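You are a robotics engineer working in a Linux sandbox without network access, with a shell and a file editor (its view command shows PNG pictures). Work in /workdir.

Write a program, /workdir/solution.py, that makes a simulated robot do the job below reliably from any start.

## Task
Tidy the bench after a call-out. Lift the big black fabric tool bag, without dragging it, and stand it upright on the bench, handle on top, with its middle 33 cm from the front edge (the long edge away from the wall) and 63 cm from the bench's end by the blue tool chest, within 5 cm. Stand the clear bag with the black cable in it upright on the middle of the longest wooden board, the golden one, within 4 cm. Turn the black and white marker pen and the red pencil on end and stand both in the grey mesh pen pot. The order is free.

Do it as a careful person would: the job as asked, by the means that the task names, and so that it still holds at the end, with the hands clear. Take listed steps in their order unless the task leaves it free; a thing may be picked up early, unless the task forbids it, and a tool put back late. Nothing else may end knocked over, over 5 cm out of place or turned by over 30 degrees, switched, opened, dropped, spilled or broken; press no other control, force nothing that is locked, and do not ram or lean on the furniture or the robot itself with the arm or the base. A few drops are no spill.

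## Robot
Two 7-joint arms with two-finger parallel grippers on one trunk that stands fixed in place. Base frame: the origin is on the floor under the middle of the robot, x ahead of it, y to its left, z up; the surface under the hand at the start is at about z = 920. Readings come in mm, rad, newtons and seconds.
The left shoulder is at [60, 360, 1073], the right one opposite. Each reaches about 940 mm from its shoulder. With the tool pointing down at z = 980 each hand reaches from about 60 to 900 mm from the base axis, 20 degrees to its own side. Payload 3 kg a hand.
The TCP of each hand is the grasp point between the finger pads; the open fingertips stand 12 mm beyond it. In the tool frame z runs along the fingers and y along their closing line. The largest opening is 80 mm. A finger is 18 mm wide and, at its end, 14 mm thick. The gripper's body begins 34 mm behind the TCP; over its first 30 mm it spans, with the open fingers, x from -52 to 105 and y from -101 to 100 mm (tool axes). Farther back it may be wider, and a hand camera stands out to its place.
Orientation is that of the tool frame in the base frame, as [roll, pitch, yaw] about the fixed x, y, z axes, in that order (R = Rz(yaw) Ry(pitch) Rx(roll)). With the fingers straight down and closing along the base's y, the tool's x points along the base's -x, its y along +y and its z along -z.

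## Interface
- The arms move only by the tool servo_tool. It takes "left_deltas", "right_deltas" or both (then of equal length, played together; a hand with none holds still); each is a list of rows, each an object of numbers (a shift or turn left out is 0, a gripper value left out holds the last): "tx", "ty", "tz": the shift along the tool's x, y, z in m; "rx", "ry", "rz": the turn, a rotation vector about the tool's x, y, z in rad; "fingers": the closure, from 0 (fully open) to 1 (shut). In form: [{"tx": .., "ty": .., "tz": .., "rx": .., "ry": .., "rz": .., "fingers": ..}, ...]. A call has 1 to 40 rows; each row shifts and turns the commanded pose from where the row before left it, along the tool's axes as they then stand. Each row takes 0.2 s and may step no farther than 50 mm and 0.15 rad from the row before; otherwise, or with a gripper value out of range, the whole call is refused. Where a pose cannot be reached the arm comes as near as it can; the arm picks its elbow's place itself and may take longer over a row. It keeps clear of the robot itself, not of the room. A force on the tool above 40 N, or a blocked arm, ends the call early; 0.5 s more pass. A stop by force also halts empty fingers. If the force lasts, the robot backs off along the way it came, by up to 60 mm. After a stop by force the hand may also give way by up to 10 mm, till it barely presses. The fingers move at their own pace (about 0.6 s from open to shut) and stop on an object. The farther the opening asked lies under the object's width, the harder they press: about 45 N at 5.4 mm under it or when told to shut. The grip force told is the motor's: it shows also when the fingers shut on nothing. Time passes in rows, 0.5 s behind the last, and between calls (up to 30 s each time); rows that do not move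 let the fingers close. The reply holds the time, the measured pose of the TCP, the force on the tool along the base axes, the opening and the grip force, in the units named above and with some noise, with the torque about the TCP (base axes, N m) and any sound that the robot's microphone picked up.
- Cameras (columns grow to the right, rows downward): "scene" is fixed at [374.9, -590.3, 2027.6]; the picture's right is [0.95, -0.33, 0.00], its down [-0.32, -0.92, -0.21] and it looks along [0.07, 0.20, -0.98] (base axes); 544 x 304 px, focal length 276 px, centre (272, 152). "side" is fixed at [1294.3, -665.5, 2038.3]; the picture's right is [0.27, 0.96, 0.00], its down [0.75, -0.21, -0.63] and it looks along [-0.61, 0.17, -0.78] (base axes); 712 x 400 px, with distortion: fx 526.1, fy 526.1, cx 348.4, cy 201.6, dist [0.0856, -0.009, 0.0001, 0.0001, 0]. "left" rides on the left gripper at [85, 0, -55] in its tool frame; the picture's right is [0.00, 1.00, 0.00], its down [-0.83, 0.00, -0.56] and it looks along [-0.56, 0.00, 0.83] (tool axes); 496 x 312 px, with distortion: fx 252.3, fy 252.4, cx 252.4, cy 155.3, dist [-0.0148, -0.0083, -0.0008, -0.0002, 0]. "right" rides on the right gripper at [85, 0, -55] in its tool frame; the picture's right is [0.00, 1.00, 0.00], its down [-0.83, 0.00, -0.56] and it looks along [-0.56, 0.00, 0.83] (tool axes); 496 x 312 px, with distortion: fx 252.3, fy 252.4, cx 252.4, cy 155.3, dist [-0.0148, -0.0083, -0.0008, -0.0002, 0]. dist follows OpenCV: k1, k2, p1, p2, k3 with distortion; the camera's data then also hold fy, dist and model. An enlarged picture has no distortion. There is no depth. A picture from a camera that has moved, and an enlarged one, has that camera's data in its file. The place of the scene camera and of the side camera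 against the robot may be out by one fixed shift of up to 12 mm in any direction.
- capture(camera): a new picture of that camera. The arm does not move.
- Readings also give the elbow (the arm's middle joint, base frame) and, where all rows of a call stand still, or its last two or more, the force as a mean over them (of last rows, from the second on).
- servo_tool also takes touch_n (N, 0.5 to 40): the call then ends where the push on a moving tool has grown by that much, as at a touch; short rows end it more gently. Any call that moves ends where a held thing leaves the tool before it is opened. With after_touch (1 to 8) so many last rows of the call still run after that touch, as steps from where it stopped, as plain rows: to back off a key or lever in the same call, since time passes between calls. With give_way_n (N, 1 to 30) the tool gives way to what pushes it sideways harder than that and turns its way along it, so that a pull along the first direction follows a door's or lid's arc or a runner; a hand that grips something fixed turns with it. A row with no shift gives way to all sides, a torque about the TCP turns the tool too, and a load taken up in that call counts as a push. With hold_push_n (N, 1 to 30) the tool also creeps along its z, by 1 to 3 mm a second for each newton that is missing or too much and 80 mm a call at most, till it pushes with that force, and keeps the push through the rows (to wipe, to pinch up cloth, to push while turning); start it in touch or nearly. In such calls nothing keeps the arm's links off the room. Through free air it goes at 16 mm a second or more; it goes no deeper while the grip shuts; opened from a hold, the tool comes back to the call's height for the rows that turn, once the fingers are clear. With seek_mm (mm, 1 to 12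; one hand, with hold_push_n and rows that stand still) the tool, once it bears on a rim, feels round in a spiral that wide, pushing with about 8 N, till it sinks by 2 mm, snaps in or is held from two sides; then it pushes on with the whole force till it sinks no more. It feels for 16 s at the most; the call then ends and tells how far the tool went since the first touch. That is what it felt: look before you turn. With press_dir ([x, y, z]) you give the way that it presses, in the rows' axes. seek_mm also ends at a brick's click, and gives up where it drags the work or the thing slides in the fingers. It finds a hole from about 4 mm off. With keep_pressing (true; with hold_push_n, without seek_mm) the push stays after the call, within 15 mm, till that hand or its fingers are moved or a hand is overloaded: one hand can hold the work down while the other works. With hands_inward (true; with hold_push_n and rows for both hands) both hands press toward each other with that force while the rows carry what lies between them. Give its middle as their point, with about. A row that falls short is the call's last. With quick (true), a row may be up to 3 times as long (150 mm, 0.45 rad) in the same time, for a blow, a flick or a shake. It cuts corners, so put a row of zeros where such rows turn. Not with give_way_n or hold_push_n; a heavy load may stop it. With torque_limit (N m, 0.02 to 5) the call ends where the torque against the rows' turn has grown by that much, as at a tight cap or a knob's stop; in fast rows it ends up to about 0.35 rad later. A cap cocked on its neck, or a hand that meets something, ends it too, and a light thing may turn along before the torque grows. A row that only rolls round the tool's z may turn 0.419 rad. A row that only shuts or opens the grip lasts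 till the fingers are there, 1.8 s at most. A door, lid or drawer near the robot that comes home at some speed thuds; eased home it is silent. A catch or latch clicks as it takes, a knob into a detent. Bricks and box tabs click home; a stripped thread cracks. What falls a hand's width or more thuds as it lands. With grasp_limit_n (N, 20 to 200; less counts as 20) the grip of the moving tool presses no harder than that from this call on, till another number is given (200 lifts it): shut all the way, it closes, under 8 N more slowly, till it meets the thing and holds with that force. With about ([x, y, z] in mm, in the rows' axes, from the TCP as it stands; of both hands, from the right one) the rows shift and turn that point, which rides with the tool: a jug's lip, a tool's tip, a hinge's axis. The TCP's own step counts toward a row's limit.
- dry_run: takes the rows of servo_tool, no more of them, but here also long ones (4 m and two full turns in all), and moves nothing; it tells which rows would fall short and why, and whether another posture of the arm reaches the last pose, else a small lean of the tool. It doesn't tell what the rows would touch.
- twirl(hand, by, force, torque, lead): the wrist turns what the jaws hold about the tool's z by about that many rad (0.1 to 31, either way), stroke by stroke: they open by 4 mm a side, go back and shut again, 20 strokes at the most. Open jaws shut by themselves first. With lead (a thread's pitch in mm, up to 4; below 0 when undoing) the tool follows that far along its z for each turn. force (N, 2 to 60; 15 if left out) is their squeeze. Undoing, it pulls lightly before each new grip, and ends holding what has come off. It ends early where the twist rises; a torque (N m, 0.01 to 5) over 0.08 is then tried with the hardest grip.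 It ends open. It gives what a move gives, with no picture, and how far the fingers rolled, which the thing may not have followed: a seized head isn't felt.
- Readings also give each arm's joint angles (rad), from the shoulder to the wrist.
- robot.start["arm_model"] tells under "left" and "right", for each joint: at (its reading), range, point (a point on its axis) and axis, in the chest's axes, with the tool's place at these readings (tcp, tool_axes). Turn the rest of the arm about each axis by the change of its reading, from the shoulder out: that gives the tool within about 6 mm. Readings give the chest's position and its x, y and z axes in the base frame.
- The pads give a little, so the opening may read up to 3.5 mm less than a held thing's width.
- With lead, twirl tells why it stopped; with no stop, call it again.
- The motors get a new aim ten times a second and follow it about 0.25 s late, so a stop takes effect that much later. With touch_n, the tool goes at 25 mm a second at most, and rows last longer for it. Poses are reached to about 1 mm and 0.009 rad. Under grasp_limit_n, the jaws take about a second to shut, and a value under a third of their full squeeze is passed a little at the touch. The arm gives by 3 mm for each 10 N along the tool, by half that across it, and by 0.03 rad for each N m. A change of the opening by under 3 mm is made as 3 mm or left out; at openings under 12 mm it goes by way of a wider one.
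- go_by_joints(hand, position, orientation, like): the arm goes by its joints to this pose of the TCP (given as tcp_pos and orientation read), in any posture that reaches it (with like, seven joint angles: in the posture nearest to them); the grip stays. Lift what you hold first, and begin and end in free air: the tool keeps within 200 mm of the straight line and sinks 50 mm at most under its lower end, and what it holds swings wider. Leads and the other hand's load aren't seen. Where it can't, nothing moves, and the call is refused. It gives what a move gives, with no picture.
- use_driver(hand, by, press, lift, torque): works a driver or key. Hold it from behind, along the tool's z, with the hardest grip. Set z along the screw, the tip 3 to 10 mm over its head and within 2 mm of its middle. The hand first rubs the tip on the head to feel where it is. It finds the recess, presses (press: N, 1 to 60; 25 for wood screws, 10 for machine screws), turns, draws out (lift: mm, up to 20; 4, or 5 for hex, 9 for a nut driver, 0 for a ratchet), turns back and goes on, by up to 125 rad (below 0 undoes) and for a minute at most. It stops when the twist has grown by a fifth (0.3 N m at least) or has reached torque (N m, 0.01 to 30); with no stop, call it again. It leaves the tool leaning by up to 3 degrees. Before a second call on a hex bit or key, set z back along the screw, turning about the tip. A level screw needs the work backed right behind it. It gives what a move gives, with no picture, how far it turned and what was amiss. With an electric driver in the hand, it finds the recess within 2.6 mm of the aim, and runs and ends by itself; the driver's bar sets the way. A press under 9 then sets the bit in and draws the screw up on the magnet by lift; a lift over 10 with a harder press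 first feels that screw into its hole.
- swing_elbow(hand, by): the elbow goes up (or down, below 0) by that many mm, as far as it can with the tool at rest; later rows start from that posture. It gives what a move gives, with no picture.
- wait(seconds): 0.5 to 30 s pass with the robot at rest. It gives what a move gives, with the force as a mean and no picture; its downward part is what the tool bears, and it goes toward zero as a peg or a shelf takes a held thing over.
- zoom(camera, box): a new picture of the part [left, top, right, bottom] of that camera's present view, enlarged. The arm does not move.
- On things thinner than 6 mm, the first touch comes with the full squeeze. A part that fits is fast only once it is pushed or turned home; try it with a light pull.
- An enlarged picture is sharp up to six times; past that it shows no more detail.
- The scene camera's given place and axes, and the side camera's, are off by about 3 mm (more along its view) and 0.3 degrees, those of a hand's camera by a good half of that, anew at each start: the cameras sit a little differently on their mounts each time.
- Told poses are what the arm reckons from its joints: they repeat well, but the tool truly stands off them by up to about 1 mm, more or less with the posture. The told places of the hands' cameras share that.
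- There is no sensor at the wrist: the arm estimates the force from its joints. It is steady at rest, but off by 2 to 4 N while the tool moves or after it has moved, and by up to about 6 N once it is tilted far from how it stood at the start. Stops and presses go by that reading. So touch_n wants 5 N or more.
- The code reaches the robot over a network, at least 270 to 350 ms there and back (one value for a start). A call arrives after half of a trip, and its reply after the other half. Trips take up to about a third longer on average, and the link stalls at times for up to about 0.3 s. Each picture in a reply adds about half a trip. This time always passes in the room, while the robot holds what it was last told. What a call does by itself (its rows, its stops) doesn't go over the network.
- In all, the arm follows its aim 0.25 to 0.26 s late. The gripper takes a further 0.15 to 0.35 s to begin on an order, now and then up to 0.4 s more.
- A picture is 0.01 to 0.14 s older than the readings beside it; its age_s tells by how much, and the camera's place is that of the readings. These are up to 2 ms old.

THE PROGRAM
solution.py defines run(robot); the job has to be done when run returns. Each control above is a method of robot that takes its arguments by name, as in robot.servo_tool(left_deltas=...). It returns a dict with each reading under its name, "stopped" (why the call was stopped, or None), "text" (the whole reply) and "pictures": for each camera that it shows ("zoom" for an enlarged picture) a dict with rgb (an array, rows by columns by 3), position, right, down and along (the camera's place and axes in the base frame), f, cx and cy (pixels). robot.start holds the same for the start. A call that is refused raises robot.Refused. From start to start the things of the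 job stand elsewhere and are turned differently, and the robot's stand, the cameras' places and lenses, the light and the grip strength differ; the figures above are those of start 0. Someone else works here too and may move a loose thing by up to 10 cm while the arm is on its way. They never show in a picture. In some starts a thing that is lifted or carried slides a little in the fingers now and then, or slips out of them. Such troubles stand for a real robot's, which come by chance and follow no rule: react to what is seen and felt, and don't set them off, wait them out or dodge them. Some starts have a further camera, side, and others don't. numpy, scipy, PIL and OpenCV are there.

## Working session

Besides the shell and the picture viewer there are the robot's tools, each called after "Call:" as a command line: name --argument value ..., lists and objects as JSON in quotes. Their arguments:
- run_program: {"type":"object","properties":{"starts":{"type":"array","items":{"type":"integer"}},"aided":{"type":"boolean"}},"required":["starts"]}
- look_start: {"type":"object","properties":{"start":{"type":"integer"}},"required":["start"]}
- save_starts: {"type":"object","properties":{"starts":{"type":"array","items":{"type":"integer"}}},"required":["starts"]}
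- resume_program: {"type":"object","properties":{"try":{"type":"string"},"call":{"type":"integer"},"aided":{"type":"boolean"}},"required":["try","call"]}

Start 0 reads:
t: 0.0
left_tcp_pos: [410.5, -16.3, 1309.0]
left_orientation: [-3.141, 0.0, -3.141]
left_force: [0.0, 0.0, 0.0]
left_wrist_torque: [0.0, 0.0, 0.0]
left_width: 80.0
left_gripper_force: 0.0
left_joint angles: [0.674, -0.096, 0.136, 1.566, 0.014, 1.672, 0.812]
left_elbow: [93.0, 318.9, 1395.0]
right_tcp_pos: [357.3, -433.5, 1270.5]
right_orientation: [-3.142, 0.0, -3.141]
right_force: [0.0, 0.0, 0.0]
right_wrist_torque: [0.0, 0.0, 0.0]
right_width: 80.0
right_gripper_force: 0.0
right_joint angles: [-0.054, -0.761, -0.113, 2.231, -0.079, 1.669, -0.143]
right_elbow: [-99.2, -361.1, 1358.0]
chest position: [-0.1, 0.1, 1073.0]
chest axes: [[1.0, 0.0, 0.0], [0.0, 1.0, 0.0], [0.0, 0.0, 1.0]]
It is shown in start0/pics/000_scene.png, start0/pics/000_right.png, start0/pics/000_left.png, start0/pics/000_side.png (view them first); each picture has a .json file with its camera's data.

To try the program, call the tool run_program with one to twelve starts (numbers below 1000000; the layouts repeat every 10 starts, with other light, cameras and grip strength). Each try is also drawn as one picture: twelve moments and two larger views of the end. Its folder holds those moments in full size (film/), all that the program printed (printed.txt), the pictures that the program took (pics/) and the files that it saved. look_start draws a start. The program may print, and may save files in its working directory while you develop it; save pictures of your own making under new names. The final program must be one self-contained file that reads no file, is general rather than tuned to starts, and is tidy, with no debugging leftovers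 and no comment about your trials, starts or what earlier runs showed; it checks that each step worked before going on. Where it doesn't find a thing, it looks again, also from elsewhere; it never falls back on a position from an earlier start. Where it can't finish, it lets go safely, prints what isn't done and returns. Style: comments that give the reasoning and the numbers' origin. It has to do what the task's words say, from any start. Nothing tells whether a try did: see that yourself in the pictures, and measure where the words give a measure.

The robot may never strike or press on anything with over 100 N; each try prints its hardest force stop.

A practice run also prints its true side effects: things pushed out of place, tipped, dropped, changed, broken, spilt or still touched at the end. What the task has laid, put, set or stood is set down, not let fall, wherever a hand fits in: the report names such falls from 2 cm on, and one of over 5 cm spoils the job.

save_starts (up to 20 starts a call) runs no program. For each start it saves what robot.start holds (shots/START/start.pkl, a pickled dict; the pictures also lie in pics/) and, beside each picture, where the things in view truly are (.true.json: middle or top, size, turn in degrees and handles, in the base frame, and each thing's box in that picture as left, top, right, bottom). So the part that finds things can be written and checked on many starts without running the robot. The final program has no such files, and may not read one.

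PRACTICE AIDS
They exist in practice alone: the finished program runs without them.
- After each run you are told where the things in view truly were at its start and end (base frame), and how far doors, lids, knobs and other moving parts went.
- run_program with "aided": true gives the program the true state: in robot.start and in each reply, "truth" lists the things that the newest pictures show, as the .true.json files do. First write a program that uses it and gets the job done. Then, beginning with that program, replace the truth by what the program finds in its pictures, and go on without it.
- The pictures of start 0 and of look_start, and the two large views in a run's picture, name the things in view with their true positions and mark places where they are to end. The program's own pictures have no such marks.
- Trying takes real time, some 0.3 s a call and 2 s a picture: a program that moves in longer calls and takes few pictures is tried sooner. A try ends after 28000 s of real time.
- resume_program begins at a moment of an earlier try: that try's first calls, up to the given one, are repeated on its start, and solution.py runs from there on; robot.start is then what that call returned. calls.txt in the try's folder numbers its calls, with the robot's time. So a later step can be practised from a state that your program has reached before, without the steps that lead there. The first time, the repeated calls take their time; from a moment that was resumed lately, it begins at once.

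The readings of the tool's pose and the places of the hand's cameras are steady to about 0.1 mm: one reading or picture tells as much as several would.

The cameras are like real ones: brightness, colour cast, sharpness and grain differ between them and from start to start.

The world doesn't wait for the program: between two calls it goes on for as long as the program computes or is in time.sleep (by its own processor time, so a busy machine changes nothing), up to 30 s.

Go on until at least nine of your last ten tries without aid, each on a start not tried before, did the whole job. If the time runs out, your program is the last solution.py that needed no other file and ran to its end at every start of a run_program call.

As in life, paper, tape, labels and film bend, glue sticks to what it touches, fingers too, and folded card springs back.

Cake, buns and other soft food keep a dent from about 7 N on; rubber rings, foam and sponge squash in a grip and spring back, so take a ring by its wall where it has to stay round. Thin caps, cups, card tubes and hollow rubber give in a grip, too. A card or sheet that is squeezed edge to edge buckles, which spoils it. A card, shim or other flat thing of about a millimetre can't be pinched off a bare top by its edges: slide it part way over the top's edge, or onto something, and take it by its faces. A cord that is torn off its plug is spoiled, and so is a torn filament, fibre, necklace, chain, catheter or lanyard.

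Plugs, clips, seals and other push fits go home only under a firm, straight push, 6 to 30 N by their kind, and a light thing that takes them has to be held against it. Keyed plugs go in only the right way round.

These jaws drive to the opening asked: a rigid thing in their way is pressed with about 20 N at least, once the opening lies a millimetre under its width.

```bash
cd /workdir; ls -laR . | head -50; cat start0/pics/*.json; nproc; free -g; python3 -c "import numpy, scipy, cv2, PIL, sys; print(sys.version, numpy.__version__, scipy.__version__, cv2.__version__, PIL.__version__)"; pip list 2>/dev/null
```

```text
.:
total 16
drwxr-xr-x  4 agent agent 4096 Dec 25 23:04 .
drwxr-xr-x 22 root  root  4096 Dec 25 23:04 ..
drwxr-xr-x  2 agent agent 4096 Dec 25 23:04 pics
drwxr-xr-x  3 agent agent 4096 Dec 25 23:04 start0

./pics:
total 8
drwxr-xr-x 2 agent agent 4096 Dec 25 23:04 .
drwxr-xr-x 4 agent agent 4096 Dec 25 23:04 ..

./start0:
total 12
drwxr-xr-x 3 agent agent 4096 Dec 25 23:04 .
drwxr-xr-x 4 agent agent 4096 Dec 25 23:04 ..
drwxr-xr-x 2 agent agent 4096 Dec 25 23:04 pics

./start0/pics:
total 1172
drwxr-xr-x 2 agent agent   4096 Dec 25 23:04 .
drwxr-xr-x 3 agent agent   4096 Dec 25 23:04 ..
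-rw-r--r-- 1 agent agent    276 Jan  1  1970 000_left.json
-rw-r--r-- 1 agent agent 220811 Jan  1  1970 000_left.png
-rw-r--r-- 1 agent agent    276 Jan  1  1970 000_right.json
-rw-r--r-- 1 agent agent 251120 Jan  1  1970 000_right.png
-rw-r--r-- 1 agent agent    196 Jan  1  1970 000_scene.json
-rw-r--r-- 1 agent agent 255641 Jan  1  1970 000_scene.png
-rw-r--r-- 1 agent agent    272 Jan  1  1970 000_side.json
-rw-r--r-- 1 agent agent 439418 Jan  1  1970 000_side.png
{"position": [325.1, -16.3, 1364.0], "right": [-0.0002, 1.0, -0.0012], "down": [0.8274, 0.0009, 0.5615], "along": [0.5615, -0.0009, -0.8274], "f": 252.3, "cx": 252.4, "cy": 155.3, "fy": 252.4, "dist": [-0.0148, -0.0083, -0.0008, -0.0002, 0], "model": "radial", "age_s": 0.023}{"position": [273.1, -432.2, 1325.8], "right": [-0.0003, 1.0, -0.001], "down": [0.8276, 0.0008, 0.5614], "along": [0.5614, -0.0006, -0.8276], "f": 252.3, "cx": 252.4, "cy": 155.3, "fy": 252.4, "dist": [-0.0148, -0.0083, -0.0008, -0.0002, 0], "model": "radial", "age_s": 0.037}{"position": [374.9, -590.3, 2027.6], "right": [0.9457, -0.325, 0.0], "down": [-0.3178, -0.9248, -0.2091], "along": [0.0679, 0.1977, -0.9779], "f": 276.4, "cx": 272.0, "cy": 152.0, "age_s": 0.074}{"position": [1294.3, -665.5, 2038.3], "right": [0.2731, 0.962, 0.0], "down": [0.7473, -0.2122, -0.6297], "along": [-0.6058, 0.172, -0.7768], "f": 526.1, "cx": 348.4, "cy": 201.6, "fy": 526.1, "dist": [0.0856, -0.009, 0.0001, 0.0001, 0], "model": "radial", "age_s": 0.072}2
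               total        used        free      shared  buff/cache   available
Mem:               3           0           3           0           0           3
Swap:              0           0           0
3.13.15 (main, Aug  5 2026, 12:25:43) [GCC 15.3.0] 2.3.5 1.16.1 4.12.0 12.3.0
```

View /workdir/start0/pics/000_scene.png

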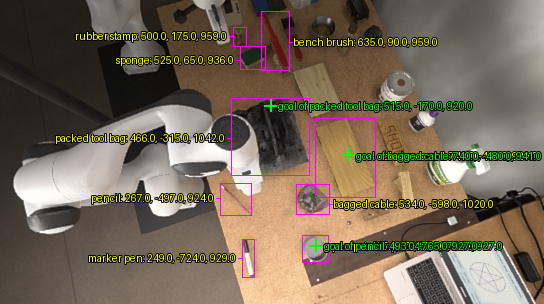

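View /workdir/start0/pics/000_side.png

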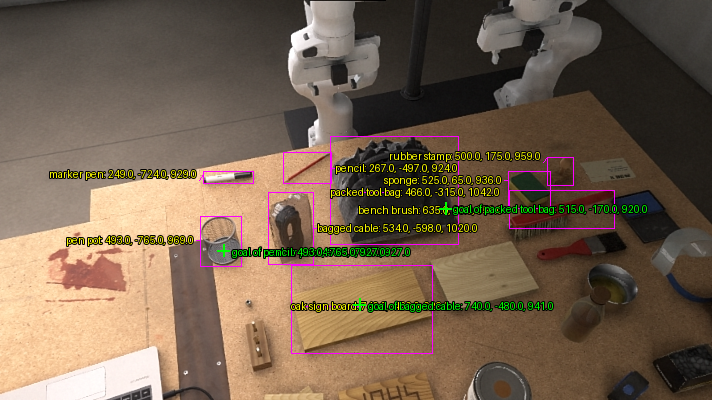

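View /workdir/start0/pics/000_left.png

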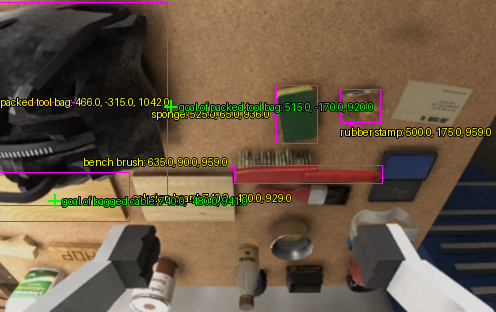

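View /workdir/start0/pics/000_right.png

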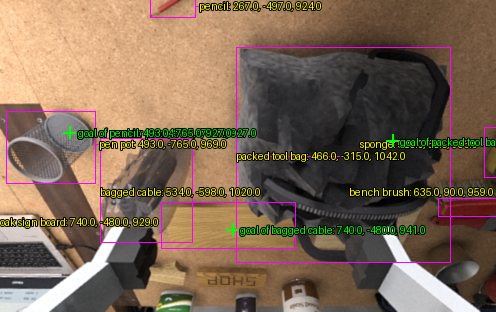

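Call:
save_starts --starts '[0,1,2,3,4,5,6,7,8,9,10,11,12,13,14,15,16,17,18,19]'

```text
shots/0: start.pkl, pics/000_scene.true.json, pics/000_right.true.json, pics/000_left.true.json, pics/000_side.true.json
shots/1: start.pkl, pics/000_scene.true.json, pics/000_right.true.json, pics/000_left.true.json, pics/000_side.true.json
shots/2: start.pkl, pics/000_scene.true.json, pics/000_right.true.json, pics/000_left.true.json, pics/000_side.true.json
shots/3: start.pkl, pics/000_scene.true.json, pics/000_right.true.json, pics/000_left.true.json, pics/000_side.true.json
shots/4: start.pkl, pics/000_scene.true.json, pics/000_right.true.json, pics/000_left.true.json, pics/000_side.true.json
shots/5: start.pkl, pics/000_scene.true.json, pics/000_right.true.json, pics/000_left.true.json, pics/000_side.true.json
shots/6: start.pkl, pics/000_scene.true.json, pics/000_right.true.json, pics/000_left.true.json, pics/000_side.true.json
shots/7: start.pkl, pics/000_scene.true.json, pics/000_right.true.json, pics/000_left.true.json, pics/000_side.true.json
shots/8: start.pkl, pics/000_scene.true.json, pics/000_right.true.json, pics/000_left.true.json, pics/000_side.true.json
shots/9: start.pkl, pics/000_scene.true.json, pics/000_right.true.json, pics/000_left.true.json, pics/000_side.true.json
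shots/10: start.pkl, pics/000_scene.true.json, pics/000_right.true.json, pics/000_left.true.json, pics/000_side.true.json
shots/11: start.pkl, pics/000_scene.true.json, pics/000_right.true.json, pics/000_left.true.json, pics/000_side.true.json
shots/12: start.pkl, pics/000_scene.true.json, pics/000_right.true.json, pics/000_left.true.json, pics/000_side.true.json
shots/13: start.pkl, pics/000_scene.true.json, pics/000_right.true.json, pics/000_left.true.json, pics/000_side.true.json
shots/14: start.pkl, pics/000_scene.true.json, pics/000_right.true.json, pics/000_left.true.json, pics/000_side.true.json
shots/15: start.pkl, pics/000_scene.true.json, pics/000_right.true.json, pics/000_left.true.json, pics/000_side.true.json
shots/16: start.pkl, pics/000_scene.true.json, pics/000_right.true.json, pics/000_left.true.json, pics/000_side.true.json
shots/17: start.pkl, pics/000_scene.true.json, pics/000_right.true.json, pics/000_left.true.json, pics/000_side.true.json
shots/18: start.pkl, pics/000_scene.true.json, pics/000_right.true.json, pics/000_left.true.json, pics/000_side.true.json
shots/19: start.pkl, pics/000_scene.true.json, pics/000_right.true.json, pics/000_left.true.json, pics/000_side.true.json
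```

```bash
cd /workdir; ls shots/0 shots/0/pics; for c in scene side left right; do echo; echo $c; cat shots/0/pics/000_$c.true.json; done; python3 -c "
import pickle
d=pickle.load(open('shots/0/start.pkl','rb'))
for k,v in d.items():
    if k=='pictures':
        for c,p in v.items():
            print(c,{a:(b if a!='rgb' else b.shape) for a,b in p.items()})
    else: print(k,repr(v))
"
```

```text
shots/0:
pics
start.pkl

shots/0/pics:
000_left.json
000_left.png
000_left.true.json
000_right.json
000_right.png
000_right.true.json
000_scene.json
000_scene.png
000_scene.true.json
000_side.json
000_side.png
000_side.true.json

scene
{"time_s": 0.0, "things": [{"name": "packed tool bag", "centre": [466.0, -315.0, 1042.0], "size": [270.0, 257.0, 245.0], "yaw": -93.0, "tilt": 0, "foot_top_z": [920.0, 1165.0], "box": [231, 98, 309, 175]}, {"name": "bench wing top", "top": [670.0, -170.0, 920.0], "size": [1200.0, 900.0], "yaw": -90.0}, {"name": "bagged cable", "centre": [534.0, -598.0, 1020.0], "size": [104.0, 84.0, 200.0], "yaw": -64.0, "tilt": 0, "foot_top_z": [920.0, 1120.0], "box": [296, 184, 329, 214]}, {"name": "oak sign board", "centre": [740.0, -480.0, 929.0], "size": [300.0, 140.0, 18.0], "yaw": -90.0, "tilt": 0, "foot_top_z": [920.0, 938.0], "box": [315, 118, 375, 197]}, {"name": "marker pen", "centre": [249.0, -724.0, 929.0], "size": [135.0, 20.0, 18.0], "yaw": 84.0, "tilt": 0, "foot_top_z": [920.0, 938.0], "box": [242, 239, 254, 277]}, {"name": "pen pot", "centre": [493.0, -765.0, 969.0], "size": [80.0, 80.0, 98.0], "yaw": -49.0, "tilt": 0, "foot_top_z": [920.0, 1018.0], "box": [302, 235, 328, 262]}, {"name": "pencil", "centre": [267.0, -497.0, 924.0], "size": [172.0, 8.0, 8.0], "yaw": -64.0, "tilt": 0, "foot_top_z": [920.0, 928.0], "box": [220, 183, 251, 215]},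 {"name": "sponge", "centre": [525.0, 65.0, 936.0], "corners": [[575.0, 44.0, 949.0], [563.0, 103.0, 923.0], [475.0, 86.0, 923.0], [487.0, 27.0, 937.0]], "top_z": 952.0, "box": [240, 46, 265, 69]}, {"name": "bench brush", "centre": [635.0, 90.0, 959.0], "size": [284.0, 36.0, 78.0], "yaw": -88.0, "tilt": 0, "foot_top_z": [920.0, 998.0], "handles": [[632.0, 174.0, 983.0]], "box": [261, 11, 289, 70]}, {"name": "rubber stamp", "centre": [500.0, 175.0, 959.0], "size": [62.0, 30.0, 78.0], "yaw": -78.0, "tilt": 0, "foot_top_z": [920.0, 998.0], "box": [233, 27, 246, 46]}]}
side
{"time_s": 0.0, "things": [{"name": "packed tool bag", "centre": [466.0, -315.0, 1042.0], "size": [270.0, 257.0, 245.0], "yaw": -93.0, "tilt": 0, "foot_top_z": [920.0, 1165.0], "box": [330, 136, 458, 244]}, {"name": "bench wing top", "top": [670.0, -170.0, 920.0], "size": [1200.0, 900.0], "yaw": -90.0}, {"name": "bagged cable", "centre": [534.0, -598.0, 1020.0], "size": [104.0, 84.0, 200.0], "yaw": -64.0, "tilt": 0, "foot_top_z": [920.0, 1120.0], "box": [268, 192, 313, 264]}, {"name": "oak sign board", "centre": [740.0, -480.0, 929.0], "size": [300.0, 140.0, 18.0], "yaw": -90.0, "tilt": 0, "foot_top_z": [920.0, 938.0], "box": [291, 265, 432, 353]}, {"name": "marker pen", "centre": [249.0, -724.0, 929.0], "size": [135.0, 20.0, 18.0], "yaw": 84.0, "tilt": 0, "foot_top_z": [920.0, 938.0], "box": [203, 171, 253, 183]}, {"name": "pen pot", "centre": [493.0, -765.0, 969.0], "size": [80.0, 80.0, 98.0], "yaw": -49.0, "tilt": 0, "foot_top_z": [920.0, 1018.0], "box": [200, 216, 241, 266]}, {"name": "pencil", "centre": [267.0, -497.0, 924.0], "size": [172.0, 8.0, 8.0], "yaw": -64.0, "tilt": 0, "foot_top_z": [920.0, 928.0], "box": [283, 152, 331, 183]}, {"name": "sponge", "centre": [525.0, 65.0, 936.0], "corners": [[575.0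, 44.0, 949.0], [563.0, 103.0, 923.0], [475.0, 86.0, 923.0], [487.0, 27.0, 937.0]], "top_z": 952.0, "box": [508, 171, 550, 208]}, {"name": "bench brush", "centre": [635.0, 90.0, 959.0], "size": [284.0, 36.0, 78.0], "yaw": -88.0, "tilt": 0, "foot_top_z": [920.0, 998.0], "handles": [[632.0, 174.0, 983.0]], "box": [509, 190, 614, 228]}, {"name": "rubber stamp", "centre": [500.0, 175.0, 959.0], "size": [62.0, 30.0, 78.0], "yaw": -78.0, "tilt": 0, "foot_top_z": [920.0, 998.0], "box": [547, 157, 573, 185]}]}
left
{"time_s": 0.0, "things": [{"name": "packed tool bag", "centre": [466.0, -315.0, 1042.0], "size": [270.0, 257.0, 245.0], "yaw": -93.0, "tilt": 0, "foot_top_z": [920.0, 1165.0], "box": [-4, 2, 167, 205]}, {"name": "bench wing top", "top": [670.0, -170.0, 920.0], "size": [1200.0, 900.0], "yaw": -90.0}, {"name": "bagged cable", "centre": [534.0, -598.0, 1020.0], "size": [104.0, 84.0, 200.0], "yaw": -64.0, "tilt": 0, "foot_top_z": [920.0, 1120.0]}, {"name": "oak sign board", "centre": [740.0, -480.0, 929.0], "size": [300.0, 140.0, 18.0], "yaw": -90.0, "tilt": 0, "foot_top_z": [920.0, 938.0], "box": [-5, 172, 129, 221]}, {"name": "marker pen", "centre": [249.0, -724.0, 929.0], "size": [135.0, 20.0, 18.0], "yaw": 84.0, "tilt": 0, "foot_top_z": [920.0, 938.0]}, {"name": "pen pot", "centre": [493.0, -765.0, 969.0], "size": [80.0, 80.0, 98.0], "yaw": -49.0, "tilt": 0, "foot_top_z": [920.0, 1018.0]}, {"name": "pencil", "centre": [267.0, -497.0, 924.0], "size": [172.0, 8.0, 8.0], "yaw": -64.0, "tilt": 0, "foot_top_z": [920.0, 928.0]}, {"name": "sponge", "centre": [525.0, 65.0, 936.0], "corners": [[575.0, 44.0, 949.0], [563.0, 103.0, 923.0], [475.0, 86.0, 923.0], [487.0, 27.0, 937.0]], "top_z": 952.0, "box": [276, 85, 317, 143]}, {"name": "bench brush", "centre": [635.0, 90.0, 959.0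], "size": [284.0, 36.0, 78.0], "yaw": -88.0, "tilt": 0, "foot_top_z": [920.0, 998.0], "handles": [[632.0, 174.0, 983.0]], "box": [234, 165, 382, 183]}, {"name": "rubber stamp", "centre": [500.0, 175.0, 959.0], "size": [62.0, 30.0, 78.0], "yaw": -78.0, "tilt": 0, "foot_top_z": [920.0, 998.0], "box": [340, 89, 380, 122]}]}
right
{"time_s": 0.0, "things": [{"name": "packed tool bag", "centre": [466.0, -315.0, 1042.0], "size": [270.0, 257.0, 245.0], "yaw": -93.0, "tilt": 0, "foot_top_z": [920.0, 1165.0], "box": [236, 47, 450, 262]}, {"name": "bench wing top", "top": [670.0, -170.0, 920.0], "size": [1200.0, 900.0], "yaw": -90.0}, {"name": "bagged cable", "centre": [534.0, -598.0, 1020.0], "size": [104.0, 84.0, 200.0], "yaw": -64.0, "tilt": 0, "foot_top_z": [920.0, 1120.0], "box": [100, 138, 192, 242]}, {"name": "oak sign board", "centre": [740.0, -480.0, 929.0], "size": [300.0, 140.0, 18.0], "yaw": -90.0, "tilt": 0, "foot_top_z": [920.0, 938.0], "box": [161, 202, 295, 248]}, {"name": "marker pen", "centre": [249.0, -724.0, 929.0], "size": [135.0, 20.0, 18.0], "yaw": 84.0, "tilt": 0, "foot_top_z": [920.0, 938.0]}, {"name": "pen pot", "centre": [493.0, -765.0, 969.0], "size": [80.0, 80.0, 98.0], "yaw": -49.0, "tilt": 0, "foot_top_z": [920.0, 1018.0], "box": [6, 111, 95, 183]}, {"name": "pencil", "centre": [267.0, -497.0, 924.0], "size": [172.0, 8.0, 8.0], "yaw": -64.0, "tilt": 0, "foot_top_z": [920.0, 928.0], "box": [150, -9, 195, 17]}, {"name": "sponge", "centre": [525.0, 65.0, 936.0], "corners": [[575.0, 44.0, 949.0], [563.0, 103.0, 923.0], [475.0, 86.0, 923.0], [487.0, 27.0, 937.0]], "top_z": 952.0, "box": [484, 127, 509, 177]}, {"name": "bench brush", "centre": [635.0, 90.0, 959.0], "size": [284.0, 36.0, 78.0], "yaw": -88.0, "tilt": 0, "foot_top_z": [920.0, 998.0], "handles":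 [[632.0, 174.0, 983.0]], "box": [438, 198, 509, 216]}, {"name": "rubber stamp", "centre": [500.0, 175.0, 959.0], "size": [62.0, 30.0, 78.0], "yaw": -78.0, "tilt": 0, "foot_top_z": [920.0, 998.0]}]}stopped None
text 't: 0.0\nleft_tcp_pos: [410.5, -16.3, 1309.0]\nleft_orientation: [-3.141, 0.0, -3.141]\nleft_force: [0.0, 0.0, 0.0]\nleft_wrist_torque: [0.0, 0.0, 0.0]\nleft_width: 80.0\nleft_gripper_force: 0.0\nleft_joint angles: [0.674, -0.096, 0.136, 1.566, 0.014, 1.672, 0.812]\nleft_elbow: [93.0, 318.9, 1395.0]\nright_tcp_pos: [357.3, -433.5, 1270.5]\nright_orientation: [-3.142, 0.0, -3.141]\nright_force: [0.0, 0.0, 0.0]\nright_wrist_torque: [0.0, 0.0, 0.0]\nright_width: 80.0\nright_gripper_force: 0.0\nright_joint angles: [-0.054, -0.761, -0.113, 2.231, -0.079, 1.669, -0.143]\nright_elbow: [-99.2, -361.1, 1358.0]\nchest position: [-0.1, 0.1, 1073.0]\nchest axes: [[1.0, 0.0, 0.0], [0.0, 1.0, 0.0], [0.0, 0.0, 1.0]]'
t 0.0
left_tcp_pos [410.5, -16.3, 1309.0]
left_orientation [-3.141, 0.0, -3.141]
left_force [0.0, 0.0, 0.0]
left_wrist_torque [0.0, 0.0, 0.0]
left_width 80.0
left_gripper_force 0.0
left_joint angles [0.674, -0.096, 0.136, 1.566, 0.014, 1.672, 0.812]
left_elbow [93.0, 318.9, 1395.0]
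right_tcp_pos [357.3, -433.5, 1270.5]
right_orientation [-3.142, 0.0, -3.141]
right_force [0.0, 0.0, 0.0]
right_wrist_torque [0.0, 0.0, 0.0]
right_width 80.0
right_gripper_force 0.0
right_joint angles [-0.054, -0.761, -0.113, 2.231, -0.079, 1.669, -0.143]
right_elbow [-99.2, -361.1, 1358.0]
chest position [-0.1, 0.1, 1073.0]
chest axes [[1.0, 0.0, 0.0], [0.0, 1.0, 0.0], [0.0, 0.0, 1.0]]
scene {'position': array([ 374.9, -590.3, 2027.6]), 'right': array([ 0.9457, -0.325 ,  0.    ]), 'down': array([-0.3178, -0.9248, -0.2091]), 'along': array([ 0.0679,  0.1977, -0.9779]), 'f': 276.4, 'cx': 272.0, 'cy': 152.0, 'age_s': 0.074, 'rgb': (304, 544, 3)}
right {'position': array([ 273.1, -432.2, 1325.8]), 'right': array([-3.e-04,  1.e+00, -1.e-03]), 'down': array([8.276e-01, 8.000e-04, 5.614e-01]), 'along': array([ 5.614e-01, -6.000e-04, -8.276e-01]), 'f': 252.3, 'cx': 252.4, 'cy': 155.3, 'fy': 252.4, 'dist': array([-0.0148, -0.0083, -0.0008, -0.0002,  0.    ]), 'model': 'radial', 'age_s': 0.037, 'rgb': (312, 496, 3)}
left {'position': array([ 325.1,  -16.3, 1364. ]), 'right': array([-2.0e-04,  1.0e+00, -1.2e-03]), 'down': array([0.8274, 0.0009, 0.5615]), 'along': array([ 0.5615, -0.0009, -0.8274]), 'f': 252.3, 'cx': 252.4, 'cy': 155.3, 'fy': 252.4, 'dist': array([-0.0148, -0.0083, -0.0008, -0.0002,  0.    ]), 'model': 'radial', 'age_s': 0.023, 'rgb': (312, 496, 3)}
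side {'position': array([1294.3, -665.5, 2038.3]), 'right': array([0.2731, 0.962 , 0.    ]), 'down': array([ 0.7473, -0.2122, -0.6297]), 'along': array([-0.6058,  0.172 , -0.7768]), 'f': 526.1, 'cx': 348.4, 'cy': 201.6, 'fy': 526.1, 'dist': array([ 0.0856, -0.009 ,  0.0001,  0.0001,  0.    ]), 'model': 'radial', 'age_s': 0.072, 'rgb': (400, 712, 3)}
arm_model {'left': {'at': [0.6737, -0.09547, 0.13666, 1.56486, 0.01344, 1.67133, 0.81123], 'range': [[-2.86234, 2.86234], [-1.72788, 1.72788], [-2.86234, 2.86234], [0.10472, 3.03687], [-2.86234, 2.86234], [-0.57596, 3.12414], [-3.64774, 2.07694]], 'point': [[60.0, 360.0, 0.0], [60.0, 360.0, 0.0], [36.4, 378.8, 314.6], [93.0, 319.3, 322.4], [349.6, 47.5, 443.0], [349.6, 47.5, 443.0], [410.2, -16.3, 336.0]], 'axis': [[0.0, 0.0, -1.0], [0.6239, 0.7815, 0.0], [0.0746, -0.0595, -0.9954], [0.7241, 0.6896, 0.013], [-0.6852, 0.7214, -0.1004], [0.7251, 0.6886, -0.0003], [0.0002, 0.0002, 1.0]], 'slides': [False, False, False, False, False, False, False], 'tcp': [410.2, -16.3, 236.0], 'tool_axes': [[-1.0, 0.0, 0.0002], [0.0, 1.0, -0.0002], [-0.0002, -0.0002, -1.0]]}, 'right': {'at': [-0.05358, -0.76149, -0.1138, 2.23053, -0.07889, 1.66941, -0.14364], 'range': [[-2.86234, 2.86234], [-1.72788, 1.72788], [-2.86234, 2.86234], [0.10472, 3.03687], [-2.86234, 2.86234], [-0.57596, 3.12414], [-3.64774, 2.07694]], 'point': [[60.0, -360.0, 0.0], [60.0, -360.0, 0.0], [-157.7, -348.3, 228.7], [-99.0, -360.9, 285.3], [270.3, -420.9, 404.8], [270.3, -420.9, 404.8], [357.4, -433.5, 297.7]], 'axis': [[0.0, 0.0, 1.0], [0.0535, 0.9986, 0.0], [-0.689, 0.0369, 0.7239], [0.1352, 0.9877, 0.0783], [0.9849, -0.1426, 0.098], [0.1433, 0.9897, -0.0001], [-0.0004, 0.0, -1.0]], 'slides': [False, False, False, False, False, False, False], 'tcp': [357.3, -433.5, 197.7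], 'tool_axes': [[-1.0, 0.0002, 0.0004], [0.0002, 1.0, 0.0], [-0.0004, 0.0, -1.0]]}}
```

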